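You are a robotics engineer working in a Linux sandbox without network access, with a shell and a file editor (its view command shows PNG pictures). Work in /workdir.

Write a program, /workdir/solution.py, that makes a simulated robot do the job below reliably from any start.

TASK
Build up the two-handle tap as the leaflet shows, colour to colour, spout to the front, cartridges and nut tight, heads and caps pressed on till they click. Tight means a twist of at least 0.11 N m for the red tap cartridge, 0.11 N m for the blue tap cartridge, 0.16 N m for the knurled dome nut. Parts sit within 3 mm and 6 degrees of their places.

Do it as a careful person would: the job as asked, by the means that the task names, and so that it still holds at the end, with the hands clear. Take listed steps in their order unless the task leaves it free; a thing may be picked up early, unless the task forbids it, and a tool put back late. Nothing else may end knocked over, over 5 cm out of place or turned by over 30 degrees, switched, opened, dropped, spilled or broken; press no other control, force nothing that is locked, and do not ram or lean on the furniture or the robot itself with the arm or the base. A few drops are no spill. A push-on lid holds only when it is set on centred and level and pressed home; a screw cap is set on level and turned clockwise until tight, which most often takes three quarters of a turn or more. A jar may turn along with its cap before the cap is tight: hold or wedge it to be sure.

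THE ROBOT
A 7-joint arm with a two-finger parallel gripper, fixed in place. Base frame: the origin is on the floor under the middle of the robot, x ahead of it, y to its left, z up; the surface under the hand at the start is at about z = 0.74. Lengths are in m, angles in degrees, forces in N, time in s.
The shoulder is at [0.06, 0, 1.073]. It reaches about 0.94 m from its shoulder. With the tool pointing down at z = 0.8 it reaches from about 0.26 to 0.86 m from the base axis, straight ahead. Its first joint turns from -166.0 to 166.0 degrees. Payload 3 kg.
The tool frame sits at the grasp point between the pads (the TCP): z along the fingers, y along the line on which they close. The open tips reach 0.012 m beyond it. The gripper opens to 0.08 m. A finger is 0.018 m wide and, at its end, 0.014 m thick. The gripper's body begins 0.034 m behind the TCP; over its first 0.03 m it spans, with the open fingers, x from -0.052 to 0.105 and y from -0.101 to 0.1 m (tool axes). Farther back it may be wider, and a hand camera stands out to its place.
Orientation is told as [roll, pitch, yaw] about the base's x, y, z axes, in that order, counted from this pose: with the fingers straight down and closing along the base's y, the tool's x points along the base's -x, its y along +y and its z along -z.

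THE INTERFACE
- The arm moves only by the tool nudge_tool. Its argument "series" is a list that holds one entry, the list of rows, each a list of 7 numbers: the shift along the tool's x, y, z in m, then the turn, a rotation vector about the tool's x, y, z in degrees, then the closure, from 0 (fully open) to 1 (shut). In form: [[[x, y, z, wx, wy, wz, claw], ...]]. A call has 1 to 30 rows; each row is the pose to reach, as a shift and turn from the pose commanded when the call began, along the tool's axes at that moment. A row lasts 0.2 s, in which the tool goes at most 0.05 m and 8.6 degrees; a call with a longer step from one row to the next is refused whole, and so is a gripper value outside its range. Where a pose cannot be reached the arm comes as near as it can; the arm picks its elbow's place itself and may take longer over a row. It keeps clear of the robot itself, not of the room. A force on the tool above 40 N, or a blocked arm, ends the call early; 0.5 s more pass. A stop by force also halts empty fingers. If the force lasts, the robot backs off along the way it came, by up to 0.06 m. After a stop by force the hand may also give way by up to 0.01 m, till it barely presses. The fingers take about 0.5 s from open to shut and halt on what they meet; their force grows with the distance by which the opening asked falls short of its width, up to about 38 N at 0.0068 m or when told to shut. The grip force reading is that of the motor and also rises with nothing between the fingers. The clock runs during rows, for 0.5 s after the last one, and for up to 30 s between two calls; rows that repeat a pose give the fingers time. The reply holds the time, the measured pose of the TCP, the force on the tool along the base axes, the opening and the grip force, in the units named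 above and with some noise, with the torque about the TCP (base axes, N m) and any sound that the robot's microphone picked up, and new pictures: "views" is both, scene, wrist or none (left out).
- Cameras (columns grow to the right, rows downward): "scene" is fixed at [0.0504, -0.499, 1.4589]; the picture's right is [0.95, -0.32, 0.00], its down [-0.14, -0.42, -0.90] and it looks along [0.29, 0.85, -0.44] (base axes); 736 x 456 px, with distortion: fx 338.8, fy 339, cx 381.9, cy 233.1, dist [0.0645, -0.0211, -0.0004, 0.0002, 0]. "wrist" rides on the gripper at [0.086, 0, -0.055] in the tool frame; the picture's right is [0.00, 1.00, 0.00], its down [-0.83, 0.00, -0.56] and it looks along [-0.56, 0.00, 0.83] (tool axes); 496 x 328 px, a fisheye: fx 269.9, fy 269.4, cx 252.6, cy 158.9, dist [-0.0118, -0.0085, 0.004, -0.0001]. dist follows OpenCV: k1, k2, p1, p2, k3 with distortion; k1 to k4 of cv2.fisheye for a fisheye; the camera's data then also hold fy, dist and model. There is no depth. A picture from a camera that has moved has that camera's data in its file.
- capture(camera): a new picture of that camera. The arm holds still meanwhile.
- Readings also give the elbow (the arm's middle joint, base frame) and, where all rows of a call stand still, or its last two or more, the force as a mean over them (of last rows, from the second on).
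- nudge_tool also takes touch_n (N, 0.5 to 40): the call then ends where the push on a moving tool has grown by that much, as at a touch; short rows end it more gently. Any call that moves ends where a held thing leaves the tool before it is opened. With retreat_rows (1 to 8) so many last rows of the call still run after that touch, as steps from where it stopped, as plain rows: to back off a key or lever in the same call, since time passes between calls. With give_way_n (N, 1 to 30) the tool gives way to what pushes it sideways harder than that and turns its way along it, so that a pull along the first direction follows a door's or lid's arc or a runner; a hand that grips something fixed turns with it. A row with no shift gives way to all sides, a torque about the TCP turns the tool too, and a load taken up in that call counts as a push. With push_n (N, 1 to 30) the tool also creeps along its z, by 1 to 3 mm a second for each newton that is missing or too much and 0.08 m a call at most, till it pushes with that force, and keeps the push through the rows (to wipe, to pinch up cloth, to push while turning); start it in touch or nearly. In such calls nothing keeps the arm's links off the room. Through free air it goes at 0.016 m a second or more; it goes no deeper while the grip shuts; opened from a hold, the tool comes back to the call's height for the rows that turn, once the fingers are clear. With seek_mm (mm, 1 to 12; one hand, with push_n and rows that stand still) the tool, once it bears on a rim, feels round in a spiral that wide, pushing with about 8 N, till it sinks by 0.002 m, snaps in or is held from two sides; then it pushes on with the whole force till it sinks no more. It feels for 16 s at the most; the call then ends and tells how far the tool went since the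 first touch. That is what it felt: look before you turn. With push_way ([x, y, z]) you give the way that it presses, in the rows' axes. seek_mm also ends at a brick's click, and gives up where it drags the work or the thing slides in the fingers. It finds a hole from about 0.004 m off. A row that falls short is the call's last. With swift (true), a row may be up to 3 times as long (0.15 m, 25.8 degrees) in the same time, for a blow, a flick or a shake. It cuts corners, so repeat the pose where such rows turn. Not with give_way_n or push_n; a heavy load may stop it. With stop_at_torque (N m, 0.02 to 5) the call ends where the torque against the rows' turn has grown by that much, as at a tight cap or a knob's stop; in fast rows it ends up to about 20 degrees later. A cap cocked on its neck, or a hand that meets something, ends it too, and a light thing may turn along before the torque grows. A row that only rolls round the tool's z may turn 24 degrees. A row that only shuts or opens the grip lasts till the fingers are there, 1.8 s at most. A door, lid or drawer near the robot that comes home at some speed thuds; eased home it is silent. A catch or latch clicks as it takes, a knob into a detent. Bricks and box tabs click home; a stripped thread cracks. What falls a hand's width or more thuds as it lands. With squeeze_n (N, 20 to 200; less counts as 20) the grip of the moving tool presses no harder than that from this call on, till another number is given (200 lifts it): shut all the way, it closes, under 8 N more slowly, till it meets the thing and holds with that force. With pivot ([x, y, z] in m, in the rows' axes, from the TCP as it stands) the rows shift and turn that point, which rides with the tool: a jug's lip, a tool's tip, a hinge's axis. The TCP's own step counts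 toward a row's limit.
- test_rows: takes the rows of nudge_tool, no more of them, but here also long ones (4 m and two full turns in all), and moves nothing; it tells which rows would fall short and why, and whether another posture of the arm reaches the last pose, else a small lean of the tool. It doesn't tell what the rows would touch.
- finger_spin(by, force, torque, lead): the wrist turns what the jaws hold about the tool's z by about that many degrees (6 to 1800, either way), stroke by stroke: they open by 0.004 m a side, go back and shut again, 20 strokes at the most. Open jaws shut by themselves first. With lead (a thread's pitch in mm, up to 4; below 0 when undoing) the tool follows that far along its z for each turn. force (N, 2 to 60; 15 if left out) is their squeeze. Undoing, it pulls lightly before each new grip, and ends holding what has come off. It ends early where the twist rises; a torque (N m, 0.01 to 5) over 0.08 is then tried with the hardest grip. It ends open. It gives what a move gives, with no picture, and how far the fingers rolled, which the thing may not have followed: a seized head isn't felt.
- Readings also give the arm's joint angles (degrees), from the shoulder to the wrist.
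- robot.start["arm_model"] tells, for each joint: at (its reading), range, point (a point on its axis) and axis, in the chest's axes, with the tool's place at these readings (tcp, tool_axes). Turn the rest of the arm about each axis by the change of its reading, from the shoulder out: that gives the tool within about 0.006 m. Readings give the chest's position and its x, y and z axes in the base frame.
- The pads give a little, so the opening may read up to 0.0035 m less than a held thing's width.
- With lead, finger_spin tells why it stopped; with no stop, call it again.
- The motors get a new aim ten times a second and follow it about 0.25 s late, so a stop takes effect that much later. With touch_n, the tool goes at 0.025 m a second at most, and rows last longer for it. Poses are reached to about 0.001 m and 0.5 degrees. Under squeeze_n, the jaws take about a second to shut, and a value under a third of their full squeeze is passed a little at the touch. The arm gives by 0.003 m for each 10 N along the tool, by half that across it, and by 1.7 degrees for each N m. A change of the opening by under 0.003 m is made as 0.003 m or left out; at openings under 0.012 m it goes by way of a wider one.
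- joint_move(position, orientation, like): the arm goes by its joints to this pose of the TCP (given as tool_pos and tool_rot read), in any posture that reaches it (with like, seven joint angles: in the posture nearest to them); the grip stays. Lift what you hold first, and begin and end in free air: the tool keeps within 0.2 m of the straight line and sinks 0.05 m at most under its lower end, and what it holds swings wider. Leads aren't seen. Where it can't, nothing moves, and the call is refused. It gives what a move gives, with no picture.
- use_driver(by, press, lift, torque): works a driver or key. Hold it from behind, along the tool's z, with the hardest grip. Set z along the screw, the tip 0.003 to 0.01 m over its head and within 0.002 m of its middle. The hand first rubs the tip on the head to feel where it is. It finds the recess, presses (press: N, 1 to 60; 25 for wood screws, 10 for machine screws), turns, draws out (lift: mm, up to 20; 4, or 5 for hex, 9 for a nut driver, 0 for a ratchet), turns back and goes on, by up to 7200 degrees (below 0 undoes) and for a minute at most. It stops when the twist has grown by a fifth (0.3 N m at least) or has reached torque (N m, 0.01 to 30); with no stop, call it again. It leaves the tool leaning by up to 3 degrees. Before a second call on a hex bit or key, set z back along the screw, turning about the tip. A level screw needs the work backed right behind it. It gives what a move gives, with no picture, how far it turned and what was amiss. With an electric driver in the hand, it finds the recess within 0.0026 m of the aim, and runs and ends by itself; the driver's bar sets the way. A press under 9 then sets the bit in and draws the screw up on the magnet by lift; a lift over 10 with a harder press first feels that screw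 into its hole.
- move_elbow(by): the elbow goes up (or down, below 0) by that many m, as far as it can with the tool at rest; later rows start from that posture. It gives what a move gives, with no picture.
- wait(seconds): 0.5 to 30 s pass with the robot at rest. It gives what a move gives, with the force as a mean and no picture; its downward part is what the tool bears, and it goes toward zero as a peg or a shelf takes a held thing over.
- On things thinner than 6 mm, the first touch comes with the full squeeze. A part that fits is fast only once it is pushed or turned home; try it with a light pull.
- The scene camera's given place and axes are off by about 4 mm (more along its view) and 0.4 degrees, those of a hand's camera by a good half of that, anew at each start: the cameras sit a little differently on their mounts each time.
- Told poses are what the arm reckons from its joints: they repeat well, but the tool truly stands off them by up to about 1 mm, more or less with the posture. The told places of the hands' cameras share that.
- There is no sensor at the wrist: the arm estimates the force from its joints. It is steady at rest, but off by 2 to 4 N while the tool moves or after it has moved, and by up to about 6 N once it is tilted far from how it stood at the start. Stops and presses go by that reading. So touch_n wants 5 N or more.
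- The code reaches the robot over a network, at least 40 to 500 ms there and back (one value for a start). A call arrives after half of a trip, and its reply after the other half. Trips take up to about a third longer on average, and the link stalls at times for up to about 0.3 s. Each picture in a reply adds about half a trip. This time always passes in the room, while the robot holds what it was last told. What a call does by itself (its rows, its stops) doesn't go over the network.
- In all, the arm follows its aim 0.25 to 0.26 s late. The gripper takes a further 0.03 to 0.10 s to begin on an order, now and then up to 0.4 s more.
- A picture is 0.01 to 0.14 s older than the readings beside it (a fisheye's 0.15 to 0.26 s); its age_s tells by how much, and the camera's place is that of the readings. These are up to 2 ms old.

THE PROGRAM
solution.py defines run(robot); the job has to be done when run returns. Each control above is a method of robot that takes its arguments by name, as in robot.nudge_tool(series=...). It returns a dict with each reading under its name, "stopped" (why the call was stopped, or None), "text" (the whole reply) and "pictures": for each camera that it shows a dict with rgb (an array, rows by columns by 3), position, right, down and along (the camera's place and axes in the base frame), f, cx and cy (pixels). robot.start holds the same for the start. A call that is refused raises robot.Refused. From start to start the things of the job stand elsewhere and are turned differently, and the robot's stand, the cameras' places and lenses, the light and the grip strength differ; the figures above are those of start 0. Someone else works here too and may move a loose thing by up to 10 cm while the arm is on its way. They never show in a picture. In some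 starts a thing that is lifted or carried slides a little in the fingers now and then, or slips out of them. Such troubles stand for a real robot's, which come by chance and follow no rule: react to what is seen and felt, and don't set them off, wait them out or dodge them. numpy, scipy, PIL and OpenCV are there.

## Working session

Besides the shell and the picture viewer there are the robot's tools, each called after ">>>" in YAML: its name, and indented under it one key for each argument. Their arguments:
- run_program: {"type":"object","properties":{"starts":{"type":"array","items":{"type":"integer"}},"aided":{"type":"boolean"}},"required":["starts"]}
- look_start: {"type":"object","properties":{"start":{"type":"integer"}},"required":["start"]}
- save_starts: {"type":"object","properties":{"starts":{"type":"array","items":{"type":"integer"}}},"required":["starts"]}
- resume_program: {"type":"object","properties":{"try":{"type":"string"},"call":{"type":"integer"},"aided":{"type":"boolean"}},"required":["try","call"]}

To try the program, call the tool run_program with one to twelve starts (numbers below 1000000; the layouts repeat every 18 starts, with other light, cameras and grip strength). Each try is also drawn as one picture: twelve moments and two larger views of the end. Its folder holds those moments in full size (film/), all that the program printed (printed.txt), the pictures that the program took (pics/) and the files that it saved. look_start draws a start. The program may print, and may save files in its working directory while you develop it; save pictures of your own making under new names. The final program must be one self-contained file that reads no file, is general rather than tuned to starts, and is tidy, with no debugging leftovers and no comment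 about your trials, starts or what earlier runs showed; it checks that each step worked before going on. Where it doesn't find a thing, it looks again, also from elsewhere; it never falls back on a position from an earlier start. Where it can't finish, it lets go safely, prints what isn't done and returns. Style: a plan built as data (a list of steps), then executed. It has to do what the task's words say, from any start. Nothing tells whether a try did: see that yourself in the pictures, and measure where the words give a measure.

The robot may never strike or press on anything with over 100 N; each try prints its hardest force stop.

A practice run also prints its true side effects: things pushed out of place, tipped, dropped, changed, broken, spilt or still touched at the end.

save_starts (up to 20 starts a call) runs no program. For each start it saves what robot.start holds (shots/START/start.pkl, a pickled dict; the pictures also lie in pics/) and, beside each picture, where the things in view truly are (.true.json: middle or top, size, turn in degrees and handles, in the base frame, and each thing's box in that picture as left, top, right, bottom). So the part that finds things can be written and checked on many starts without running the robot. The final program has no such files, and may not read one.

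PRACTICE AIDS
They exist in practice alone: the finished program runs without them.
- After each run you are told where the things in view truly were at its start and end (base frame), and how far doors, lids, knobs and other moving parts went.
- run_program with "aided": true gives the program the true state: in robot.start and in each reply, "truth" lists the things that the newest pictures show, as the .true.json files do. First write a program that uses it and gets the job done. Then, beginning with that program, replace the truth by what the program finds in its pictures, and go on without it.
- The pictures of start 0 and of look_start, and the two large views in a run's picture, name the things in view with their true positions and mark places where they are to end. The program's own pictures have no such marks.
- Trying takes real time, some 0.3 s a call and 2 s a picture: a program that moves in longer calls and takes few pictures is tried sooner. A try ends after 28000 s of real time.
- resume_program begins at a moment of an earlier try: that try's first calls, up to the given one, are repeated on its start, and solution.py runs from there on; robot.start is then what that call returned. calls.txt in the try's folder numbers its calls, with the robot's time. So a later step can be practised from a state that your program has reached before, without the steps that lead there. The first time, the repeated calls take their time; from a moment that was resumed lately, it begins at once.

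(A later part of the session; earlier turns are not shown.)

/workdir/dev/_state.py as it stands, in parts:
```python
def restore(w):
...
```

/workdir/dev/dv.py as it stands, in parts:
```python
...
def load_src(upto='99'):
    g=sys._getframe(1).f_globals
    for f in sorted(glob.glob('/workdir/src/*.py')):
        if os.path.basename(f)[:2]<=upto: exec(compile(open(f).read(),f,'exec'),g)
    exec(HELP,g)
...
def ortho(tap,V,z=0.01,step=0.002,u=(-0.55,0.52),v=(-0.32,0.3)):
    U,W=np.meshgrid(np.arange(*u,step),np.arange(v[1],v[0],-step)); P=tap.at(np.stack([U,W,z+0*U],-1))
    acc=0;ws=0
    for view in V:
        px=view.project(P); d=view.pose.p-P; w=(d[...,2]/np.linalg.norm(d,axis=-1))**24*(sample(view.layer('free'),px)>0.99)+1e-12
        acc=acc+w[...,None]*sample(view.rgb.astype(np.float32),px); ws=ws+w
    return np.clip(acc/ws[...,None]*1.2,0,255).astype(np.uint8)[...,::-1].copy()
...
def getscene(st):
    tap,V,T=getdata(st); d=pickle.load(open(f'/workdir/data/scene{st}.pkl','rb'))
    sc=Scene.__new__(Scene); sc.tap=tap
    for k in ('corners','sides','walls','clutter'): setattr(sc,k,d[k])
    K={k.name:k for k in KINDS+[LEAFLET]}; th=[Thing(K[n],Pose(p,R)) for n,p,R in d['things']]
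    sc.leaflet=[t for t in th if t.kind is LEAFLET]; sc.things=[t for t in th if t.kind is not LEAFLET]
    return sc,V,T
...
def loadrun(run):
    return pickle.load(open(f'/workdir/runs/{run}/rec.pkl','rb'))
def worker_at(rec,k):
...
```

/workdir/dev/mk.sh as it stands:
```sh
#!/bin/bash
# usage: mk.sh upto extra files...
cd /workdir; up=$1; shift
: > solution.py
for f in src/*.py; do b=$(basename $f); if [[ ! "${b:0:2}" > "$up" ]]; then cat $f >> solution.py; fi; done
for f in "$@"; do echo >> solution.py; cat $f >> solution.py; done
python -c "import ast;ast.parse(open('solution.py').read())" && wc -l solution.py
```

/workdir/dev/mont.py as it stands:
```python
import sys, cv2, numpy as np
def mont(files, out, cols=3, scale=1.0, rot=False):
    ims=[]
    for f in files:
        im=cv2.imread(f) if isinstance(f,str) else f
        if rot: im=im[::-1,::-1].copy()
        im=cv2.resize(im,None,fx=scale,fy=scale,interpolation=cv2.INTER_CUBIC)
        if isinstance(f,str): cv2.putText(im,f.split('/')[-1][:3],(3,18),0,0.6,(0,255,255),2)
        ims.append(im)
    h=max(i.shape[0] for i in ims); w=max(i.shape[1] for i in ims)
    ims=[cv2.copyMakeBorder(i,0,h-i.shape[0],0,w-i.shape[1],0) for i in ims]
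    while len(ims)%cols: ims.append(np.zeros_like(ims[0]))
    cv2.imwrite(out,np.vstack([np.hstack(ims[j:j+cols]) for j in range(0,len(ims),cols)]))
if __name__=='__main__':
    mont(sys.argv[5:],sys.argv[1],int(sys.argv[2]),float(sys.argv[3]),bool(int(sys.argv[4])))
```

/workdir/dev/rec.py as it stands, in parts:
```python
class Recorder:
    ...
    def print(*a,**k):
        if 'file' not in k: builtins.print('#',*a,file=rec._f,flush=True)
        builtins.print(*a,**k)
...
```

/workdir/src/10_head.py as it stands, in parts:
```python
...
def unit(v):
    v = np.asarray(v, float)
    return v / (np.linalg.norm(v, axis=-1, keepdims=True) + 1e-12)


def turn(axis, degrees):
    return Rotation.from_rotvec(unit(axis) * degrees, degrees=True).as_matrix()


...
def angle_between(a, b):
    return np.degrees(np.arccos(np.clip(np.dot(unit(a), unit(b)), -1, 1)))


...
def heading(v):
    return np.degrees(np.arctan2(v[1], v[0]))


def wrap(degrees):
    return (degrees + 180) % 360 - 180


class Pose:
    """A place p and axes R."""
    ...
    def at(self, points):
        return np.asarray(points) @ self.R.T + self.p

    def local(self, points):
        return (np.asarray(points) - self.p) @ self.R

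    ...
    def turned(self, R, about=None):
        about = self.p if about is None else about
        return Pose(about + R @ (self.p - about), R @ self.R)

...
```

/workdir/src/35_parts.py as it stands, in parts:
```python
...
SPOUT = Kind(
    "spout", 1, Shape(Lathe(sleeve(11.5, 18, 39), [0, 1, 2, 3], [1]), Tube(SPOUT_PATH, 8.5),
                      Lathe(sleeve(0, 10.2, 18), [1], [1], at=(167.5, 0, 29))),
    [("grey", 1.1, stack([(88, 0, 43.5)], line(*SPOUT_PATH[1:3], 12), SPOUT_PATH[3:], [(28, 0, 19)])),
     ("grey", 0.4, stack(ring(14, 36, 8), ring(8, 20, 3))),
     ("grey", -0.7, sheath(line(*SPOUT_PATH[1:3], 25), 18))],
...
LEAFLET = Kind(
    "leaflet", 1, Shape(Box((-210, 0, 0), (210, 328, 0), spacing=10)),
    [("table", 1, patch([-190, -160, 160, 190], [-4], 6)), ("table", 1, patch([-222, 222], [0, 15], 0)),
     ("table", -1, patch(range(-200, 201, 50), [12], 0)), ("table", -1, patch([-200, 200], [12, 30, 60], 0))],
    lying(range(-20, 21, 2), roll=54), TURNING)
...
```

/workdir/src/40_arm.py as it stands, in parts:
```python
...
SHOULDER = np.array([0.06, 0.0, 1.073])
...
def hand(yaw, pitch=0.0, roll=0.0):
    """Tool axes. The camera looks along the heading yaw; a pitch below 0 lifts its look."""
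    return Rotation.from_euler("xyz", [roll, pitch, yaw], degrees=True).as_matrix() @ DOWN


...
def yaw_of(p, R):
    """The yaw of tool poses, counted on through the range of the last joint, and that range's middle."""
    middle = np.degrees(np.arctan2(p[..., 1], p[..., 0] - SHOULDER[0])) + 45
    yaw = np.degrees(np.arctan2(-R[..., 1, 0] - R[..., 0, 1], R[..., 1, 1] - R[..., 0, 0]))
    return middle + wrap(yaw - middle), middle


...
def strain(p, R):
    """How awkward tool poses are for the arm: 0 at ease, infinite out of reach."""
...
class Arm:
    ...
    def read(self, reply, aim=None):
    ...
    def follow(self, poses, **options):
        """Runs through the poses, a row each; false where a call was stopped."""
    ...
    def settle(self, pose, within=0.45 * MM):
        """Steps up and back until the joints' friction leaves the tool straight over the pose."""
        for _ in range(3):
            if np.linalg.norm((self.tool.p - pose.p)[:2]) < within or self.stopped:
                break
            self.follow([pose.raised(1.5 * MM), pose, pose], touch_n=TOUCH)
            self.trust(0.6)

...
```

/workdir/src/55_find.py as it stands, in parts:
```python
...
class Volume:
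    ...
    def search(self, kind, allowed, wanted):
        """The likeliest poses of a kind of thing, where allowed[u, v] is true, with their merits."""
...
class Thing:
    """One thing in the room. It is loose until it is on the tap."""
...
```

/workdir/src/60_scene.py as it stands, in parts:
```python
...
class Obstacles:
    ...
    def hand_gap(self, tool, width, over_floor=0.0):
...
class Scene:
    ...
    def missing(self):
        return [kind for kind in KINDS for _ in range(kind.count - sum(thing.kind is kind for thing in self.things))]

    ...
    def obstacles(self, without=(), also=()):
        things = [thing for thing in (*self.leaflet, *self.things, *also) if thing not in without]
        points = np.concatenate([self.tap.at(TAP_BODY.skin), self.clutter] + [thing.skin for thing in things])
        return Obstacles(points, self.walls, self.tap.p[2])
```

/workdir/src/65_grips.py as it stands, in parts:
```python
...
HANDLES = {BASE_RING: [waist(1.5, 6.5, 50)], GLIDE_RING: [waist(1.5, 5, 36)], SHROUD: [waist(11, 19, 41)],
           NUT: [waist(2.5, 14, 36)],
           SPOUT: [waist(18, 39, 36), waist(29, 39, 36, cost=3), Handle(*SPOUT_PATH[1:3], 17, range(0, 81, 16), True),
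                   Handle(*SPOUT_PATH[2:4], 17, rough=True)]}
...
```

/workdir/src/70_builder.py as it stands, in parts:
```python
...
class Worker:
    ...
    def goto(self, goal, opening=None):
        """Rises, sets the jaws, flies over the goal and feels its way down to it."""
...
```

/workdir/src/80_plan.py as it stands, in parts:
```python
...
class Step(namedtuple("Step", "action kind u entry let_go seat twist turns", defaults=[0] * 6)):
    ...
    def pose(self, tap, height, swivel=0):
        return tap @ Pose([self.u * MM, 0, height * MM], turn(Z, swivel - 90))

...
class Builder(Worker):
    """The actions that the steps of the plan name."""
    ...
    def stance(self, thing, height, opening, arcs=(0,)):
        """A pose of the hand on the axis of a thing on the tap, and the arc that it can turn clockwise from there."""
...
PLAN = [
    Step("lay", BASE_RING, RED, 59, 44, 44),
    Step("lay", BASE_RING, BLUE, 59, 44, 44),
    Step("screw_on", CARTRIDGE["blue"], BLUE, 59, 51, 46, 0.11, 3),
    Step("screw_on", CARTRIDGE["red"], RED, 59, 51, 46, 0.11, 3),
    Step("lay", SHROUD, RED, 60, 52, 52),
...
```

```bash
cd /workdir; cat > dev/z1.py <<'E'
from dv import *; load_src()
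for st in range(18):
    sc,V,T=getscene(st)
    b=Builder.__new__(Builder); b.scene=sc
    class A: 
        def can(s,*a): return True
    b.arm=A()
    out=[]
    for i in (2,3,10):
        s=PLAN[i]; th=Thing(s.kind,s.pose(sc.tap,s.seat)); h=HANDLES[s.kind][0]
        also=[Thing(SPOUT,PLAN[8].pose(sc.tap,49))] if i==10 else []
        ob=sc.obstacles([t for t in sc.things if t.kind is SPOUT] if also else [],also)
        pt=th.pose.at((h.points[0,2]+0.013)*Z); o=heading(pt-SHOULDER)
        free=''.join('.' if ob.hand_gap(Pose(pt,hand(o+y)),h.width+0.008)>0 else '#' for y in range(-100,190,10))
        try:
            tool,arc=b.stance(th,h.points[0,2]+0.013,h.width+0.008,(120,60)); r=f'{arc} l{angle_between(tool.axis,-Z):.0f} y{wrap(yaw_of(tool.p,tool.R)[0]-o):.0f}'
        except Trouble: r='none'
        out.append(f'{np.linalg.norm((pt-SHOULDER)[:2]):.3f} {free} {r}')
    print(st,' | '.join(out))
E
cd dev; OMP_NUM_THREADS=1 python z1.py; cd ..; grep -B8 -m1 "\[spin\]" runs/008_start9/printed.txt | cut -c1-200; for r in 010 011; do grep "\[spin\]" runs/${r}_start9/printed.txt | cut -c1-330; done
```

```text
0 0.635 ............................. 120 l0 y90 | 0.558 ............................. 120 l0 y90 | 0.591 ............................. 120 l0 y90
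1 0.758 ............................. 120 l0 y90 | 0.673 ............................. 120 l0 y90 | 0.712 ............................. 120 l0 y90
2 0.707 ............................. 120 l0 y90 | 0.643 ............................. 120 l0 y90 | 0.670 ............................. 120 l0 y90
3 0.689 ............................. 120 l0 y90 | 0.687 ............................. 120 l0 y90 | 0.682 ............................. 120 l0 y90
4 0.678 ............................. 120 l0 y90 | 0.581 ............................. 120 l0 y90 | 0.625 ............................. 120 l0 y90
5 0.610 ............................. 120 l0 y90 | 0.545 ............................. 120 l0 y90 | 0.571 ............................. 120 l0 y90
6 0.689 ............................. 120 l0 y90 | 0.609 ............................. 120 l0 y90 | 0.644 ............................. 120 l0 y90
7 0.759 ............................. 120 l0 y90 | 0.674 ............................. 120 l0 y90 | 0.712 ............................. 120 l0 y90
8 0.732 ............................. 120 l0 y90 | 0.657 ............................. 120 l0 y90 | 0.690 ............................. 120 l0 y90
9 0.717 ............................. 120 l0 y90 | 0.627 ............................. 120 l0 y90 | 0.668 ............................. 120 l0 y90
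10 0.731 ............................. 120 l0 y90 | 0.656 ............................. 120 l0 y90 | 0.689 ............................. 120 l0 y90
11 0.818 ............................. none | 0.752 ............................. 120 l0 y90 | 0.781 ............................. 120 l0 y90
12 0.610 ............................. 120 l0 y90 | 0.545 ............................. 120 l0 y90 | 0.571 ............................. 120 l0 y90
13 0.689 ............................. 120 l0 y90 | 0.609 ............................. 120 l0 y90 | 0.644 ............................. 120 l0 y90
14 0.699 ............................. 120 l0 y90 | 0.643 ............................. 120 l0 y90 | 0.666 ............................. 120 l0 y90
15 0.766 ............................. 120 l0 y90 | 0.702 ............................. 120 l0 y90 | 0.729 ............................. 120 l0 y90
16 0.576 ............................. 120 l0 y90 | 0.492 ............................. 120 l0 y90 | 0.528 ............................. 120 l0 y90
17 0.775 ............................. 120 l0 y90 | 0.704 ............................. 120 l0 y90 | 0.735 ............................. 120 l0 y90
     truth blue tap cartridge [0.155, 0.569, 0.84] tilt 0 yaw 1.0 [0.812, 0.867]
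  in hand [-0.     -0.0005  0.0311] [-1.12  0.01  0.45] (0.5325931310653687, 0.6153846153846154)
[over] t158.2 p[0.4907, 0.5732, 0.8349] r[0.2, 0.3, 135.0] F[-3.2, -1.0, -0.9] T[0.16, -0.46, 0.1] w0.0183 g29.6 stops so far: 3, the hardest at 63 N
     truth blue tap cartridge [0.49, 0.574, 0.832] tilt 0 yaw 46.0 [0.805, 0.86]
[down] t162.1 p[0.491, 0.5738, 0.8212] r[-0.1, 0.2, 134.6] F[0.3, 3.0, -0.1] T[0.16, -0.41, -0.08] w0.0183 g30.2 stops so far: 3, the hardest at 63 N | stopped in row 6: the force on the tool changed 
   rel [0.3 0.7 5.8]
[pause] t163.4 p[0.491, 0.5738, 0.8212] r[-0.1, 0.2, 134.7] F[0.2, 2.8, 0.0] T[0.17, -0.41, -0.07] w0.0183 g30.2 mean force: [0.24, 2.8, 0.01] | stops so far: 3, the hardest at 63 N
     truth blue tap cartridge [0.49, 0.575, 0.818] tilt 0 yaw 46.0 [0.791, 0.846]
[spin] t184.1 p[0.4905, 0.5748, 0.8201] r[-0.2, -0.1, -45.2] F[-0.6, 0.7, 0.8] T[0.05, -0.15, -0.05] w0.0296 g0.1 mean force: [-0.6, 0.96, 0.81] | stops so far: 3, the hardest at 63 N | fingers rolled
[spin] t174.1 p[0.3109, 0.5745, 0.8189] r[-0.7, 0.4, -66.4] F[-1.1, 0.3, 1.6] T[0.13, -0.29, 0.0] w0.0296 g0.0 mean force: [-0.98, 0.36, 1.63] | fingers rolled: 1010.0 | strokes: 7
[spin] t199.3 p[0.3109, 0.5743, 0.8184] r[0.0, 0.6, 10.9] F[-1.1, 0.7, 0.8] T[-0.02, -0.33, -0.02] w0.0296 g0.0 mean force: [-1.03, 0.69, 0.77] | fingers rolled: 135.0 | strokes: 3 | stopped: the twist at the wrist rose to the torque asked for
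[spin] t212.1 p[0.3109, 0.5743, 0.8184] r[0.0, 0.6, 7.3] F[-1.9, 0.1, 2.6] T[-0.11, -0.32, -0.08] w0.0296 g0.1 mean force: [-1.82, 0.2, 2.65] | fingers rolled: 2.0 | strokes: 2 | stopped: the twist at the wrist rose to the torque asked for
[spin] t317.5 p[0.4908, 0.5741, 0.8167] r[0.0, -0.1, 23.2] F[-1.0, -0.2, 1.9] T[0.08, -0.27, 0.02] w0.0328 g0.2 mean force: [-0.91, -0.19, 1.9] | fingers rolled: 1052.0 | strokes: 8 | stopped: the twist at the wrist rose to the torque asked for
[spin] t330.2 p[0.4906, 0.5741, 0.8166] r[-0.1, -0.1, 23.6] F[-1.6, -2.0, 1.8] T[0.22, -0.39, -0.07] w0.0316 g0.1 mean force: [-1.61, -1.93, 1.91] | fingers rolled: 0.0 | strokes: 2 | stopped: the twist at the wrist rose to the torque asked for
[spin] t342.9 p[0.4904, 0.574, 0.8166] r[-0.1, -0.1, 23.4] F[-1.0, -1.4, 1.2] T[0.22, -0.21, 0.09] w0.0316 g0.2 mean force: [-1.07, -1.37, 1.2] | fingers rolled: 0.0 | strokes: 2 | stopped: the twist at the wrist rose to the torque asked for
```

```bash
cd /workdir; cat > dev/z2.py <<'E'
from dv import *; load_src()
sc,V,T=getscene(11)
s=PLAN[2]; th=Thing(s.kind,s.pose(sc.tap,s.seat)); h=HANDLES[s.kind][0]
ob=sc.obstacles(); pt=th.pose.at((h.points[0,2]+0.013)*Z); o=heading(pt-SHOULDER)
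print(sc.tap.p,heading(sc.tap.R[:,1]),pt,o)
for pitch in range(0,-25,-4):
    print(pitch,' '.join(f'{strain(pt,hand(o+y,pitch)):4.1f}/{ob.hand_gap(Pose(pt,hand(o+y,pitch)),0.029)*1e3:3.0f}' for y in range(-60,91,15)))
print([ (t.kind.name,sc.tap.local(t.middle).round(3)) for t in sc.things])
cv2.imwrite('m.png',ortho(sc.tap,V))
E
cd dev; OMP_NUM_THREADS=1 python z2.py; python - <<'E'
import pickle
d=pickle.load(open('/workdir/data/11.pkl','rb'))
T=d['truth']; T=T['things'] if isinstance(T,dict) else T
for t in T: print(t)
E
```

```text
[0.35 0.73 0.74] 90.04072298288237 [0.44 0.73 0.82] 62.39499629223407
0  inf/  6  inf/  6  inf/  6  inf/  6  inf/  6  inf/  2  inf/  2  inf/  2  inf/  6  inf/  6  inf/  6
-4  inf/  5  inf/  5  inf/  5  inf/  5  inf/  5  inf/  0  inf/  2  inf/  4  inf/  5  inf/  5  inf/  5
-8  inf/  2  inf/  4  1.0/  4  0.9/  4  0.8/  4  0.8/ -1  0.8/  2  inf/  4  inf/  4  inf/  4  inf/  4
-12  1.5/ -4  1.2/  3  1.0/  4  0.8/  4  0.7/  4  0.7/ -2  0.8/  3  0.9/  3  1.1/  4  inf/  4  inf/  4
-16  1.6/ -8  1.2/  4  1.0/  3  0.8/  3  0.7/  3  0.7/ -3  0.8/  3  1.0/  4  1.2/  3  inf/  3  inf/  3
-20  1.6/ -8  1.2/  0  1.0/  3  0.9/  2  0.8/  0  0.8/ -4  0.8/  3  1.0/  3  1.3/  3  inf/  2  inf/  3
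-24  1.7/-11  1.3/  1  1.1/  3  1.1/  0  1.0/ -2  1.0/ -5  1.0/  2  1.0/  2  1.3/  3  inf/  3  inf/  3
[('glide ring', array([ 0.04, -0.13,  0.  ])), ('glide ring', array([-0.24, -0.19,  0.  ])), ('red cartridge', array([-0.21,  0.02,  0.03])), ('blue cartridge', array([-0.27,  0.02,  0.03])), ('red cap', array([-0.09, -0.15,  0.01])), ('base ring', array([-0.3 , -0.06,  0.  ])), ('blue cap', array([-0.03, -0.09,  0.01])), ('valve block', array([-0.24,  0.01,  0.01])), ('base ring', array([-0.32, -0.2 ,  0.  ])), ('red head', array([-0.01, -0.2 ,  0.01])), ('dome nut', array([ 0.13, -0.15,  0.01])), ('shroud', array([-0.15, -0.12,  0.02])), ('blue head', array([-0.1 , -0.2 ,  0.01])), ('shroud', array([-0.29,  0.11,  0.02])), ('spout', array([ 0.26, -0.16,  0.04])), ('spout rest', array([ 0.23, -0.14,  0.03]))]
{'name': 'base ring', 'centre': [0.044, 0.66, 0.744], 'size': [0.05, 0.05, 0.008], 'yaw': -20.0, 'tilt': 0, 'foot_top_z': [0.74, 0.748]}
{'name': 'valve shroud', 'centre': [0.196, 0.608, 0.756], 'size': [0.041, 0.041, 0.032], 'yaw': 120.0, 'tilt': 0, 'foot_top_z': [0.74, 0.772]}
{'name': 'base ring', 'centre': [0.027, 0.529, 0.744], 'size': [0.05, 0.05, 0.008], 'yaw': 5.0, 'tilt': 0, 'foot_top_z': [0.74, 0.748]}
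{'name': 'valve shroud', 'centre': [0.062, 0.833, 0.756], 'size': [0.041, 0.041, 0.032], 'yaw': 1.0, 'tilt': 0, 'foot_top_z': [0.74, 0.772]}
{'name': 'glide ring', 'centre': [0.106, 0.531, 0.742], 'size': [0.036, 0.036, 0.005], 'yaw': -176.0, 'tilt': 0, 'foot_top_z': [0.74, 0.745]}
{'name': 'glide ring', 'centre': [0.394, 0.597, 0.742], 'size': [0.036, 0.036, 0.005], 'yaw': -33.0, 'tilt': 0, 'foot_top_z': [0.74, 0.745]}
{'name': 'swivel spout', 'centre': [0.606, 0.56, 0.775], 'size': [0.036, 0.196, 0.08], 'yaw': 48.0, 'tilt': 17, 'foot_top_z': [0.708, 0.842]}
{'name': 'red tap cartridge', 'centre': [0.14, 0.74, 0.77], 'size': [0.024, 0.024, 0.054], 'yaw': 0.0, 'tilt': 0, 'foot_top_z': [0.743, 0.797]}
{'name': 'red tap head', 'centre': [0.337, 0.526, 0.754], 'size': [0.044, 0.044, 0.028], 'yaw': 66.0, 'tilt': 0, 'foot_top_z': [0.74, 0.768]}
{'name': 'red index cap', 'centre': [0.257, 0.58, 0.747], 'size': [0.022, 0.022, 0.014], 'yaw': 105.0, 'tilt': 0, 'foot_top_z': [0.74, 0.755]}
{'name': 'blue tap cartridge', 'centre': [0.08, 0.74, 0.77], 'size': [0.024, 0.024, 0.054], 'yaw': 0.0, 'tilt': 0, 'foot_top_z': [0.743, 0.797]}
{'name': 'blue tap head', 'centre': [0.249, 0.524, 0.754], 'size': [0.044, 0.044, 0.028], 'yaw': -12.0, 'tilt': 0, 'foot_top_z': [0.74, 0.768]}
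{'name': 'blue index cap', 'centre': [0.323, 0.638, 0.747], 'size': [0.022, 0.022, 0.014], 'yaw': -25.0, 'tilt': 0, 'foot_top_z': [0.74, 0.755]}
{'name': 'knurled dome nut', 'centre': [0.475, 0.57, 0.752], 'size': [0.036, 0.036, 0.024], 'yaw': -17.0, 'tilt': 0, 'foot_top_z': [0.74, 0.763]}
{'name': 'spout rest', 'centre': [0.582, 0.581, 0.763], 'size': [0.06, 0.212, 0.046], 'yaw': 14.0, 'tilt': 0, 'foot_top_z': [0.74, 0.786]}
{'name': 'tap leaflet', 'centre': [0.365, 0.894, 0.873], 'size': [0.42, 0.193, 0.265], 'yaw': 1.0, 'tilt': 0, 'foot_top_z': [0.74, 1.005]}
{'name': 'valve block', 'centre': [0.11, 0.74, 0.748], 'size': [0.1, 0.056, 0.016], 'yaw': 0.0, 'tilt': 0, 'foot_top_z': [0.74, 0.756]}
{'name': 'yellow teat cover', 'centre': [-0.05, 0.6, 0.762], 'size': [0.049, 0.049, 0.045], 'yaw': 0.0, 'tilt': 0, 'foot_top_z': [0.74, 0.785]}
{'name': 'green teat cover', 'centre': [-0.05, 0.52, 0.762], 'size': [0.049, 0.049, 0.045], 'yaw': 0.0, 'tilt': 0, 'foot_top_z': [0.74, 0.785]}
{'name': 'vent tube', 'centre': [-0.057, 0.692, 0.784], 'size': [0.034, 0.034, 0.067], 'yaw': 0.0, 'tilt': 0, 'foot_top_z': [0.751, 0.818]}
{'name': 'vent tube', 'centre': [-0.057, 0.758, 0.784], 'size': [0.034, 0.034, 0.067], 'yaw': 0.0, 'tilt': 0, 'foot_top_z': [0.751, 0.818]}
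{'name': 'vent tube', 'centre': [-0.123, 0.692, 0.784], 'size': [0.034, 0.034, 0.067], 'yaw': 0.0, 'tilt': 0, 'foot_top_z': [0.751, 0.818]}
```

```bash
cd /workdir; cat > dev/z3.py <<'E'
from dv import *; load_src()
rec=loadrun('030_start4'); D=rec['dump']
for k,e in enumerate(D):
    if e[0]=='/survey':
        w=worker_at(rec,k); sc=w.scene
        c=sc.tap.local(sc.clutter)*1e3; near=c[(abs(c[:,0])<220)&(abs(c[:,1])<150)]
        print(k,e[1],len(c),len(near),near.min(0) if len(near) else '',near.max(0) if len(near) else '')
        print('  ',[(t.kind.name,(sc.tap.local(t.pose.p)*1e3).round().astype(int).tolist()) for t in sc.leaflet+sc.things if abs(sc.tap.local(t.middle)[1])<0.08 and abs(sc.tap.local(t.middle)[0])<0.2 or t.kind is LEAFLET], [k.name for k in sc.missing()])
        s=PLAN[2]; th=[t for t in sc.things if t.kind is s.kind][0]
        ob=sc.obstacles([th]); pt=s.pose(sc.tap,46).at(0.031*Z); o=heading(pt-SHOULDER)
        print('  ',[round(ob.hand_gap(Pose(pt,hand(o+y)),0.029)*1e3) for y in range(-60,120,15)])
E
cd dev; OMP_NUM_THREADS=1 python z3.py; cd ..; tail -5 runs/030_start4/trace.txt | cut -c1-400; grep -n "^# Trying" -A6 runs/030_start4/trace.txt | cut -c1-260 | tail -24
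```

```text
2 67 3333 0  
   [('leaflet', [28, 66, 0])] []
   [6, 6, 6, 6, 6, 6, 2, 2, 4, 6, 6, 6]
11 126 3096 0  
   [('leaflet', [24, 66, 0])] []
   [6, 6, 6, 6, 6, 6, 2, 2, 4, 6, 6, 6]
44 281 3562 0  
   [('leaflet', [35, 65, 0]), ('base ring', [-90, 0, 44]), ('blue cartridge', [90, 0, 46]), ('base ring', [90, 0, 44])] []
   [6, 6, 6, 6, 6, 6, 2, 2, 4, 6, 6, 6]
51 380 3092 0  
   [('leaflet', [26, 66, 0]), ('base ring', [-90, 0, 44]), ('blue cartridge', [90, 0, 46]), ('base ring', [90, 0, 44])] []
   [6, 6, 6, 6, 6, 6, 2, 2, 4, 6, 6, 6]
58 480 3318 0  
   [('leaflet', [28, 66, 0]), ('base ring', [-90, 0, 44]), ('blue cartridge', [90, 0, 46]), ('base ring', [90, 0, 44])] []
   [6, 6, 6, 6, 6, 6, 2, 2, 4, 6, 6, 6]
524 test_rows series=4rows claw0.00  would fall short: row 1, 2, 3, 4 (row 1: joint 1 at its end (1 is at the shoulder); short by 0.024 m and 12.0 degrees; another posture of the arm reaches the last pose)
525 test_rows series=4rows claw0.00  would fall short: row 1, 2, 3, 4 (row 1: joint 1 at its end (1 is at the shoulder); short by 0.009 m and 4.0 degrees; another posture of the arm reaches the last pose)
526 test_rows series=4rows claw0.00  would fall short: row 1, 2, 3, 4 (row 1: joint 1 at its end (1 is at the shoulder); short by 0.024 m and 12.0 degrees; another posture of the arm reaches the last pose)
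527 test_rows series=4rows claw0.00  would fall short: row 1, 2, 3, 4 (row 1: joint 1 at its end (1 is at the shoulder); short by 0.009 m and 4.0 degrees; another posture of the arm reaches the last pose)
528 test_rows series=4rows claw0.00  would fall short: row 1, 2, 3, 4 (row 1: joint 1 at its end (1 is at the shoulder); short by 0.021 m and 12.0 degrees; another posture of the arm reaches the last pose)
--
273:# Trying again, as the blue cartridge does not get tight.
274-# >> free_hand [338s]
275-# >> let_go [338s]
276-234 nudge_tool series=1rows claw0.54 t348.2 p[0.4902, 0.5246, 0.8171] r[0.0, 0.3, 140.5] F[-0.8, -1.7, -0.4] Tz-0.03 w0.0369 j[80, 49, -34, 94, 34, 48, -109] mean force: [-0.79, -1.75, -0.35]
277-235 nudge_tool series=1rows claw0.54 touch_n=16 t350.0 p[0.4904, 0.5243, 0.8418] r[0.0, 0.3, 140.5] F[1.0, -0.6, 0.8] Tz-0.05 w0.0369 j[81, 46, -35, 95, 32, 50, -108] 
278-236 nudge_tool series=1rows claw0.54 touch_n=20.0 t351.1 p[0.4902, 0.5243, 0.851] r[0.0, 0.3, 140.5] F[0.2, -1.8, 0.2] Tz0.0 w0.0369 j[81, 45, -36, 95, 32, 50, -108] 
279-# >> survey [341s]
--
374:# Trying again, as the blue cartridge can't be reached on the tap.
375-# >> free_hand [412s]
376-# >> let_go [412s]
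377-330 nudge_tool series=1rows claw0.00 t418.6 p[0.3798, 0.4455, 0.9335] r[-0.1, 0.0, 76.1] F[-0.4, -2.6, -1.1] Tz0.07 w0.0796 j[164, -36, -106, 124, -44, 54, 8] mean force: [-0.35, -2.55, -1.1]
378-331 nudge_tool series=1rows claw0.00 touch_n=16 t420.4 p[0.3801, 0.4456, 0.9594] r[-0.1, 0.0, 76.1] F[0.8, -0.6, -0.9] Tz0.03 w0.0796 j[161, -35, -101, 123, -42, 57, 7] 
379-# >> survey [413s]
380-332 nudge_tool series=1rows claw0.00 t421.4 p[0.38, 0.4455, 0.9591] r[-0.1, 0.0, 76.1] F[0.8, -0.4, -0.8] Tz0.03 w0.0796 j[161, -35, -101, 123, -42, 57, 7] mean force: [0.77, -0.47, -0.79]
--
478:# Trying again, as the blue cartridge can't be reached on the tap.
479-# >> free_hand [481s]
480-# >> let_go [481s]
481-429 nudge_tool series=1rows claw0.00 t486.1 p[0.4097, 0.4432, 0.9334] r[0.0, 0.0, 97.1] F[0.3, -1.5, -1.1] Tz0.0 w0.0796 j[164, -40, -106, 120, -47, 57, -14] mean force: [0.3, -1.53, -1.07]
482-430 nudge_tool series=1rows claw0.00 touch_n=16 t487.9 p[0.4097, 0.4438, 0.9584] r[0.0, -0.1, 97.1] F[-0.2, -2.1, -1.4] Tz-0.05 w0.0796 j[161, -38, -103, 120, -44, 59, -16] 
483-# >> survey [483s]
484-431 nudge_tool series=1rows claw0.00 t488.8 p[0.4096, 0.4438, 0.9582] r[0.0, 0.0, 97.1] F[-0.2, -1.9, -1.4] Tz-0.05 w0.0796 j[161, -38, -103, 120, -44, 59, -16] mean force: [-0.18, -1.93, -1.43]
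```

```bash
cd /workdir; cat > dev/z4.py <<'E'
import re,sys
for run in sys.argv[1:]:
    last=None; out=[]
    for l in open(f'/workdir/runs/{run}/trace.txt'):
        m=re.search(r' j(\[.*?\])',l)
        if m: last=m.group(1)
        if l.startswith('# >>') and l.split()[2] in ('survey','lay','screw_on','click_on','square_spout','free_hand','clear_front'): out.append(f'{l.split()[2]} {last}')
    print(run); print('\n'.join(out))
E
python dev/z4.py 030_start4 030_start16 030_start8; sed -n '/^# >> survey \[341/,/^# >> screw_on/p' runs/030_start4/trace.txt | grep -v "test_rows\|views=" | sed 's/nudge_tool series=//; s/ F\[.* j\[/ j[/' | cut -c1-150
```

```text
030_start4
survey [63, 12, -6, 141, 12, 8, -13]
lay [82, 14, -30, 124, 10, 44, -45]
free_hand [69, 39, -23, 121, 34, 27, -44]
survey [72, 30, -28, 124, 27, 32, -39]
lay [106, 26, -57, 120, 29, 49, -73]
lay [113, 41, -50, 117, 46, 44, -25]
screw_on [88, 52, -45, 94, 44, 53, -30]
free_hand [80, 49, -34, 94, 34, 48, -110]
survey [81, 45, -36, 95, 32, 50, -108]
screw_on [164, -36, -106, 124, -44, 54, 8]
free_hand [164, -36, -106, 124, -44, 54, 8]
survey [161, -35, -101, 123, -42, 57, 7]
screw_on [164, -40, -106, 120, -47, 57, -14]
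free_hand [164, -40, -106, 120, -47, 57, -14]
survey [161, -38, -103, 120, -44, 59, -16]
screw_on [162, -40, -104, 122, -48, 58, 2]
030_start16
survey [-75, -1, 47, 159, -2, 1, 4]
lay [-54, -3, 20, 144, 1, 38, -34]
lay [-55, 20, 33, 138, -23, 27, -37]
screw_on [-66, 33, 30, 116, -25, 42, 14]
free_hand [-81, 40, 45, 118, -44, 40, -62]
survey [-84, 36, 48, 120, -40, 42, -64]
screw_on [-52, 0, 17, 142, 0, 39, -49]
free_hand [-52, 29, 15, 121, -14, 32, -80]
survey [-53, 25, 16, 122, -12, 35, -81]
screw_on [-21, -4, -10, 146, -1, 38, -16]
screw_on [-26, 22, -10, 122, 7, 37, -35]
lay [-19, 10, 0, 139, 0, 30, -30]
lay [-19, 14, 0, 139, 0, 27, -47]
lay [-36, 24, 0, 122, 0, 34, -5]
clear_front [-34, 16, 5, 132, -3, 32, -19]
lay [-50, 16, -3, 153, 5, 11, -33]
lay [-32, 18, 5, 126, -12, 45, -29]
screw_on [-38, 15, 9, 135, 0, 26, -32]
square_spout [-28, 13, 0, 132, 0, 36, -30]
click_on [-33, -3, -5, 155, -1, 28, -37]
free_hand [-50, 43, -15, 107, 19, 32, -12]
survey [-48, 35, -17, 109, 16, 38, -10]
click_on [1, -2, -35, 143, -2, 38, -40]
click_on [8, 10, -27, 139, 8, 32, -36]
click_on [-2, 24, -34, 121, 21, 41, -44]
click_on [26, 11, -44, 139, 13, 34, -39]
030_start8
survey [73, 19, -7, 129, 1, 12, 5]
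lay [80, 22, -19, 111, 10, 48, -34]
lay [76, 37, -4, 102, 3, 41, -58]
screw_on [73, 51, -19, 79, 18, 53, -10]
free_hand [62, 51, -4, 80, 4, 50, -92]
survey [62, 47, -4, 80, 3, 52, -92]
screw_on [84, 25, -25, 109, 14, 50, -52]
screw_on [75, 48, -22, 80, 20, 56, -40]
lay [87, 34, -16, 102, 13, 46, -37]
lay [85, 36, -14, 102, 11, 43, -54]
free_hand [94, 11, 1, 148, 12, 20, -82]
survey [94, 7, 1, 148, 11, 24, -80]
lay [93, 23, -32, 113, 16, 48, -23]
survey [93, 23, -32, 113, 16, 48, -23]
free_hand [98, 28, -40, 109, 22, 51, -50]
survey [98, 25, -41, 109, 20, 53, -49]
lay [112, 33, -54, 111, 33, 54, -42]
survey [112, 33, -54, 111, 33, 54, -42]
free_hand [110, 33, -54, 110, 33, 54, -50]
survey [112, 30, -55, 110, 30, 56, -48]
lay [107, 35, -53, 107, 34, 55, -65]
survey [107, 35, -53, 107, 34, 55, -65]
# >> survey [341s]
237 1rows claw0.00 t352.8 p[0.4898, 0.5248, 0.8517] r[0.2, 0.0, 140.5] j[80, 45, -35, 95, 32, 51, -108] mean force: [-0.15, -1.98, -1.3]
240 18rows claw0.00 t357.6 p[0.5569, 0.4648, 0.9922] r[0.1, 5.0, 6.1] j[86, 47, -61, 85, 44, 78, 14] 
244 8rows claw0.00 t361.5 p[0.6052, 0.3931, 0.9923] r[0.4, 5.0, 61.4] j[78, 42, -56, 88, 33, 74, -44] 
248 5rows claw0.00 t364.8 p[0.6155, 0.4026, 0.979] r[-0.2, 22.9, 31.0] j[60, 59, -51, 53, 38, 105, -10] 
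252 8rows claw0.00 t368.7 p[0.4009, 0.3568, 0.9797] r[0.1, 24.8, 76.3] j[115, 25, -70, 118, 10, 75, -38] 
256 6rows claw0.00 t372.7 p[0.1811, 0.358, 0.9798] r[0.0, 24.9, 76.2] j[118, -10, -46, 138, -8, 74, 3] 
260 9rows claw0.00 t376.7 p[0.1051, 0.3914, 1.0056] r[0.0, 15.1, 135.8] j[128, -20, -39, 144, -25, 66, -30] 
264 4rows claw0.00 t380.0 p[0.0962, 0.536, 1.0293] r[0.0, 12.1, 111.1] j[126, 9, -40, 114, 0, 70, -25] 
268 7rows claw0.00 t383.8 p[0.0912, 0.5846, 1.0385] r[0.1, 22.1, 66.3] j[120, 27, -43, 91, 22, 91, 6] 
272 7rows claw0.00 t387.4 p[0.0263, 0.4356, 1.0181] r[0.2, 10.1, 20.6] j[136, -19, -43, 142, -4, 55, 76] 
276 8rows claw0.00 t391.4 p[0.2696, 0.3014, 0.9993] r[0.0, 0.0, 76.2] j[113, -47, -57, 154, -43, 64, 13] 
280 5rows claw0.00 t394.9 p[0.3801, 0.4454, 0.9336] r[-0.1, 0.1, 76.1] j[164, -36, -106, 124, -44, 55, 8] 
# >> screw_on blue cartridge@90 [394s]
```

```bash
cd /workdir; grep -n "^ *28[0-3] " runs/030_start4/calls.txt; python dev/state.py 030_start4 281; cat > dev/t1.py <<'E'
def run(robot):
    b=restore(Builder(robot)); a=b.arm
    def show(n,r): print(n,r['time'],r['tool_pos'],r['tool_rot'],r['joint angles'],r['elbow'],r['stopped'],r['text'].split('\n')[-1][:150])
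    show('start',robot.start)
    r=robot.move_elbow(by=0.3); show('up',r); a.read(r)
    r=robot.move_elbow(by=0.3); show('up',r); a.read(r)
    s=PLAN[2]; th=b.fitted[s]; h=HANDLES[s.kind][0]; op=h.width+0.008
    tool,arc=b.stance(th,h.points[0,2]+0.013,op,(120,60))
    b.goto(tool,op); a.settle(tool); print([round(j) for j in a.robot._last['joint angles']])
    for sq in (20,26,200):
        a.opening=0; W=[]
        for ang in range(0,121,10):
            a.follow([tool.turned(turn(Z,-ang))],squeeze_n=sq); W.append((round(a.width*1e3,1),round(a.torque[2],2)))
        print(sq,a.robot._last['gripper_force'],W,a.robot._last.get('heard'))
        a.opening=op; a.follow([a.aim]+[tool.turned(turn(Z,-ang)) for ang in range(100,-1,-20)])
E
dev/mk.sh 99 dev/hook.py dev/_state.py dev/t1.py dev/rec.py
```

```text
280:280 394.9 s nudge_tool
281:281 395.9 s nudge_tool
282:282 405.8 s test_rows
283:283 406.0 s test_rows
state from screw_on 281 ['blue cartridge@90']
1831 solution.py
```

>>> resume_program:
  try: "030_start4"
  call: 281
  aided: true

```text
start 4: the program crashed; ended at 410 s after 50 calls; force stops 0; side effects: none; picture: runs/033_start4/film.png
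truly, at the start (base frame, m): base ring middle [0.471, 0.382, 0.744], turned 100.0 degrees; valve shroud middle [0.109, 0.676, 0.756], turned -65.0 degrees; base ring middle [0.091, 0.417, 0.744], turned 155.0 degrees; valve shroud middle [0.103, 0.32, 0.756], turned -157.0 degrees; glide ring middle [0.224, 0.351, 0.742], turned -137.0 degrees; glide ring middle [0.566, 0.292, 0.742], turned -83.0 degrees; swivel spout middle [0.65, 0.424, 0.794], turned -2.0 degrees; red tap cartridge middle [0.148, 0.517, 0.77], turned -9.0 degrees; red tap head middle [0.384, 0.352, 0.754], turned 30.0 degrees; red index cap middle [0.231, 0.444, 0.747], turned 16.0 degrees; blue tap cartridge middle [0.089, 0.527, 0.77], turned -9.0 degrees; blue tap head middle [0.295, 0.322, 0.754], turned 5.0 degrees; blue index cap middle [0.356, 0.442, 0.747], turned 18.0 degrees; knurled dome nut middle [0.564, 0.414, 0.752], turned -127.0 degrees; valve block middle [0.118, 0.522, 0.748], turned -9.0 degrees; vent tube middle [-0.007, 0.492, 0.784], turned 0.0 degrees
truly, at the end (base frame, m): base ring middle [0.31, 0.525, 0.788], turned 72.0 degrees; valve shroud middle [0.109, 0.676, 0.756], turned -65.0 degrees; base ring middle [0.49, 0.526, 0.788], turned 64.0 degrees; valve shroud middle [0.103, 0.32, 0.756], turned -157.0 degrees; glide ring middle [0.224, 0.351, 0.742], turned -137.0 degrees; glide ring middle [0.566, 0.292, 0.742], turned -83.0 degrees; swivel spout middle [0.65, 0.424, 0.794], turned -2.0 degrees; red tap cartridge middle [0.148, 0.517, 0.77], turned -9.0 degrees; red tap head middle [0.384, 0.352, 0.754], turned 30.0 degrees; red index cap middle [0.231, 0.444, 0.747], turned 16.0 degrees; blue tap cartridge middle [0.49, 0.525, 0.813], turned -90.0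 degrees; blue tap head middle [0.295, 0.322, 0.754], turned 5.0 degrees; blue index cap middle [0.356, 0.442, 0.747], turned 18.0 degrees; knurled dome nut middle [0.564, 0.414, 0.752], turned -127.0 degrees; tap leaflet middle [0.434, 0.685, 0.873], turned -2.0 degrees; spout rest middle [0.65, 0.428, 0.763], turned -2.0 degrees
start 395.9 [0.3798, 0.4455, 0.9335] [-0.1, 0.0, 76.1] [163.6, -36.1, -105.5, 123.8, -44.3, 54.5, 8.1] [0.278, 0.0189, 1.315] None chest axes: [[1.0, 0.0, 0.0], [0.0, 1.0, 0.0], [0.0, 0.0, 1.0]]
up 397.0 [0.3798, 0.4455, 0.9335] [-0.1, 0.0, 76.1] [163.6, -36.1, -105.5, 123.8, -44.3, 54.5, 8.1] [0.278, 0.0189, 1.315] None chest axes: [[1.0, 0.0, 0.0], [0.0, 1.0, 0.0], [0.0, 0.0, 1.0]]
up 398.1 [0.3798, 0.4455, 0.9335] [-0.1, 0.0, 76.1] [163.6, -36.1, -105.5, 123.8, -44.3, 54.5, 8.1] [0.278, 0.0189, 1.315] None chest axes: [[1.0, 0.0, 0.0], [0.0, 1.0, 0.0], [0.0, 0.0, 1.0]]
Traceback (most recent call last):
  File "solution.py", line 1830, in run
    try: _run(rec)
         ~~~~^^^^^
  File "solution.py", line 1775, in run
    tool,arc=b.stance(th,h.points[0,2]+0.013,op,(120,60))
             ~~~~~~~~^^^^^^^^^^^^^^^^^^^^^^^^^^^^^^^^^^^^
  File "solution.py", line 1580, in stance
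    raise Trouble(f"the {thing.kind.name} can't be reached on the tap")
<run_path>.Trouble: the blue cartridge can't be reached on the tap
```

```bash
cd /workdir; head -4 runs/033_start4/trace.txt | cut -c1-500; python - <<'E'
import pickle
s=pickle.load(open('runs/030_start4/rec.pkl','rb'))['start']
print(s['arm_model'])
E
```

```text
# start 395.9 [0.3798, 0.4455, 0.9335] [-0.1, 0.0, 76.1] [163.6, -36.1, -105.5, 123.8, -44.3, 54.5, 8.1] [0.278, 0.0189, 1.315] None chest axes: [[1.0, 0.0, 0.0], [0.0, 1.0, 0.0], [0.0, 0.0, 1.0]]
1 move_elbow by=0.3 t397.0 p[0.3798, 0.4455, 0.9335] r[-0.1, 0.0, 76.1] F[-0.4, -2.6, -1.1] Tz0.06 w0.0796 j[164, -36, -106, 124, -44, 54, 8] out of reach, approached as far as the arm can: row 1
# up 397.0 [0.3798, 0.4455, 0.9335] [-0.1, 0.0, 76.1] [163.6, -36.1, -105.5, 123.8, -44.3, 54.5, 8.1] [0.278, 0.0189, 1.315] None chest axes: [[1.0, 0.0, 0.0], [0.0, 1.0, 0.0], [0.0, 0.0, 1.0]]
2 move_elbow by=0.3 t398.1 p[0.3798, 0.4455, 0.9335] r[-0.1, 0.0, 76.1] F[-0.3, -2.5, -1.2] Tz0.06 w0.0796 j[164, -36, -106, 124, -44, 54, 8] out of reach, approached as far as the arm can: row 1
{'at': [70.88, -7.6, 1.05, 122.18, 0.13, 65.48, 71.78], 'range': [[-164.0, 164.0], [-99.0, 99.0], [-164.0, 164.0], [6.0, 174.0], [-164.0, 164.0], [-33.0, 179.0], [-209.0, 119.0]], 'point': [[0.06, 0.0, 0.0], [0.06, 0.0, 0.0], [0.0463, -0.0395, 0.3132], [0.0717, 0.0382, 0.3241], [0.1909, 0.4028, 0.2395], [0.1909, 0.4028, 0.2395], [0.2183, 0.4863, 0.1324]], 'axis': [[0.0, 0.0, 1.0], [-0.9448, 0.3276, 0.0], [-0.0433, -0.125, 0.9912], [-0.9506, 0.3104, -0.0024], [0.2832, 0.8642, -0.4159], [-0.9503, 0.3113, -0.0003], [0.0, -0.0011, -1.0]], 'slides': [False, False, False, False, False, False, False], 'tcp': [0.2183, 0.4862, 0.0324], 'tool_axes': [[-1.0, -0.0015, 0.0], [-0.0015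, 1.0, -0.0011], [0.0, -0.0011, -1.0]]}
```

```bash
cd /workdir; cat > dev/t1.py <<'E'
def run(robot):
    b=restore(Builder(robot)); a=b.arm
    def show(n,r): print(n,r['time'],r['tool_pos'],r['tool_rot'],r['joint angles'],r['elbow'],r['stopped'],r['text'].split('\n')[-1][:150])
    out = unit((b.scene.tap.p - SHOULDER) * [1, 1, 0]); home=Pose(SHOULDER + 0.5 * out, hand(heading(out) + 25))
    try: b.goto(home)
    except Trouble as t: print(t)
    show('home',robot._last)
    r=robot.joint_move(position=home.p.tolist(),orientation=[0,0,heading(out)+25],like=[heading(out),0,0,120,0,60,-25]); show('jm',r); a.read(r)
    s=PLAN[2]; th=b.fitted[s]; h=HANDLES[s.kind][0]; op=h.width+0.008
    tool,arc=b.stance(th,h.points[0,2]+0.013,op,(120,60))
    b.goto(tool,op); a.settle(tool); print([round(j) for j in a.robot._last['joint angles']])
    for sq in (20,26,200):
        a.opening=0; W=[]
        for ang in range(0,121,10):
            a.follow([tool.turned(turn(Z,-ang))],squeeze_n=sq); W.append((round(a.width*1e3,1),round(float(a.torque[2]),2)))
        print(sq,a.robot._last['gripper_force'],W,a.robot._last.get('heard'))
        a.opening=op; a.follow([a.aim]+[tool.turned(turn(Z,-ang)) for ang in range(100,-1,-20)])
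E
dev/mk.sh 99 dev/hook.py dev/_state.py dev/t1.py dev/rec.py
```

```text
1833 solution.py
```

>>> resume_program:
  try: "030_start4"
  call: 281
  aided: true

```text
start 4: the program ran to its end; ended at 465 s after 52 calls; force stops 0; side effects: none; picture: runs/034_start4/film.png
truly, at the start (base frame, m): base ring middle [0.471, 0.382, 0.744], turned 100.0 degrees; valve shroud middle [0.109, 0.676, 0.756], turned -65.0 degrees; base ring middle [0.091, 0.417, 0.744], turned 155.0 degrees; valve shroud middle [0.103, 0.32, 0.756], turned -157.0 degrees; glide ring middle [0.224, 0.351, 0.742], turned -137.0 degrees; glide ring middle [0.566, 0.292, 0.742], turned -83.0 degrees; swivel spout middle [0.65, 0.424, 0.794], turned -2.0 degrees; red tap cartridge middle [0.148, 0.517, 0.77], turned -9.0 degrees; red tap head middle [0.384, 0.352, 0.754], turned 30.0 degrees; red index cap middle [0.231, 0.444, 0.747], turned 16.0 degrees; blue tap cartridge middle [0.089, 0.527, 0.77], turned -9.0 degrees; blue tap head middle [0.295, 0.322, 0.754], turned 5.0 degrees; blue index cap middle [0.356, 0.442, 0.747], turned 18.0 degrees; knurled dome nut middle [0.564, 0.414, 0.752], turned -127.0 degrees; valve block middle [0.118, 0.522, 0.748], turned -9.0 degrees; vent tube middle [-0.007, 0.492, 0.784], turned 0.0 degrees
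truly, at the end (base frame, m): base ring middle [0.31, 0.525, 0.788], turned 72.0 degrees; valve shroud middle [0.109, 0.676, 0.756], turned -65.0 degrees; base ring middle [0.49, 0.526, 0.788], turned 64.0 degrees; valve shroud middle [0.103, 0.32, 0.756], turned -157.0 degrees; glide ring middle [0.224, 0.351, 0.742], turned -137.0 degrees; glide ring middle [0.566, 0.292, 0.742], turned -83.0 degrees; swivel spout middle [0.65, 0.424, 0.794], turned -2.0 degrees; red tap cartridge middle [0.148, 0.517, 0.77], turned -9.0 degrees; red tap head middle [0.384, 0.352, 0.754], turned 30.0 degrees; red index cap middle [0.231, 0.444, 0.747], turned 16.0 degrees; blue tap cartridge middle [0.49, 0.525, 0.813], turned -90.0 degrees; blue tap head middle [0.295, 0.322, 0.754], turned 5.0 degrees; blue index cap middle [0.356, 0.442, 0.747], turned 18.0 degrees; knurled dome nut middle [0.564, 0.414, 0.752], turned -127.0 degrees; tap leaflet middle [0.434, 0.685, 0.873], turned -2.0 degrees; spout rest middle [0.65, 0.428, 0.763], turned -2.0 degrees
home 397.8 [0.3323, 0.4199, 1.074] [0.2, -0.2, 82.0] [139.1, -34.5, -72.5, 125.5, -34.9, 69.9, 1.3] [0.2309, -0.044, 1.3469] None chest axes: [[1.0, 0.0, 0.0], [0.0, 1.0, -0.0001], [0.0, 0.0001, 1.0]]
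jm 401.1 [0.3313, 0.4199, 1.0731] [-0.3, 0.1, 82.1] [55.9, -8.1, 1.2, 127.6, -0.1, 60.4, -24.8] [0.0791, 0.0321, 1.3971] None chest axes: [[1.0, 0.0, 0.0], [0.0, 1.0, 0.0], [0.0, 0.0, 1.0]]
[47, 42, 4, 96, -4, 42, -87]
20 20.1 [(21.1, 0.06), (19.9, -0.02), (18.6, -0.03), (19.6, 0.32), (20.7, 0.22), (21.3, 0.15), (21.1, 0.09), (20.1, -0.02), (18.6, 0.04), (19.6, 0.28), (20.7, 0.25), (21.3, 0.22), (21.1, -0.04)] None
26 25.8 [(20.7, -0.03), (19.9, -0.06), (18.4, 0.1), (19.4, 0.42), (20.5, 0.27), (21.1, 0.3), (20.7, 0.07), (19.9, -0.04), (18.4, 0.04), (19.6, 0.39), (20.5, 0.24), (21.1, 0.05), (20.7, 0.17)] None
200 44.0 [(20.5, 0.06), (19.6, -0.01), (18.2, 0.28), (19.0, 0.62), (20.3, 0.48), (20.9, 0.17), (20.5, 0.07), (19.6, -0.16), (18.2, 0.25), (19.2, 0.63), (20.3, 0.45), (20.9, 0.24), (20.5, -0.01)] None
```

```bash
cd /workdir; grep -A4 ">> confirm" runs/030_start16/trace.txt | grep "pic\|refine" | sed 's/nudge.* pic/pic/' | cut -c1-100; cat dev/v1.py; python dev/v1.py 030_start16 $(grep -A4 ">> confirm" runs/030_start16/trace.txt | grep -o "pic [0-9]*" | cut -d' ' -f2 | head -6)
```

```text
85 pic 18
  refine base ring n1 fit 0.42 d[-0.17 -0.74  1.28] turn 0.0
106 pic 21
  refine base ring n1 fit 0.49 d[-0.18  0.5   1.44] turn 0.0
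429 pic 50
  refine shroud n1 fit 0.35 d[ 0.18 -0.47  0.66] turn 0.0
451 pic 53
  refine shroud n1 fit 0.40 d[-0.11  0.48  1.09] turn 0.0
475 pic 56
  refine glide ring n1 fit 0.26 d[-0.04 -0.29 -0.59] turn 0.0
544 pic 65
  refine spout n1 fit 0.35 d[0.29 0.31 1.51] turn 0.5
562 pic 67
  refine glide ring n1 fit 0.41 d[-0.51 -0.15  1.05] turn 0.0
from dv import *
load_src()
rec=loadrun(sys.argv[1]); ims=[]
for j in map(int,sys.argv[2:]):
    im=rec['pics'][j][1]['pictures']['wrist']['rgb'][:,:,::-1]; im=np.clip(im*1.3,0,255).astype(np.uint8).copy(); cv2.putText(im,str(j),(5,22),0,0.8,(0,255,255),2); ims.append(im)
mont(ims,'dev/m.png',3)
```

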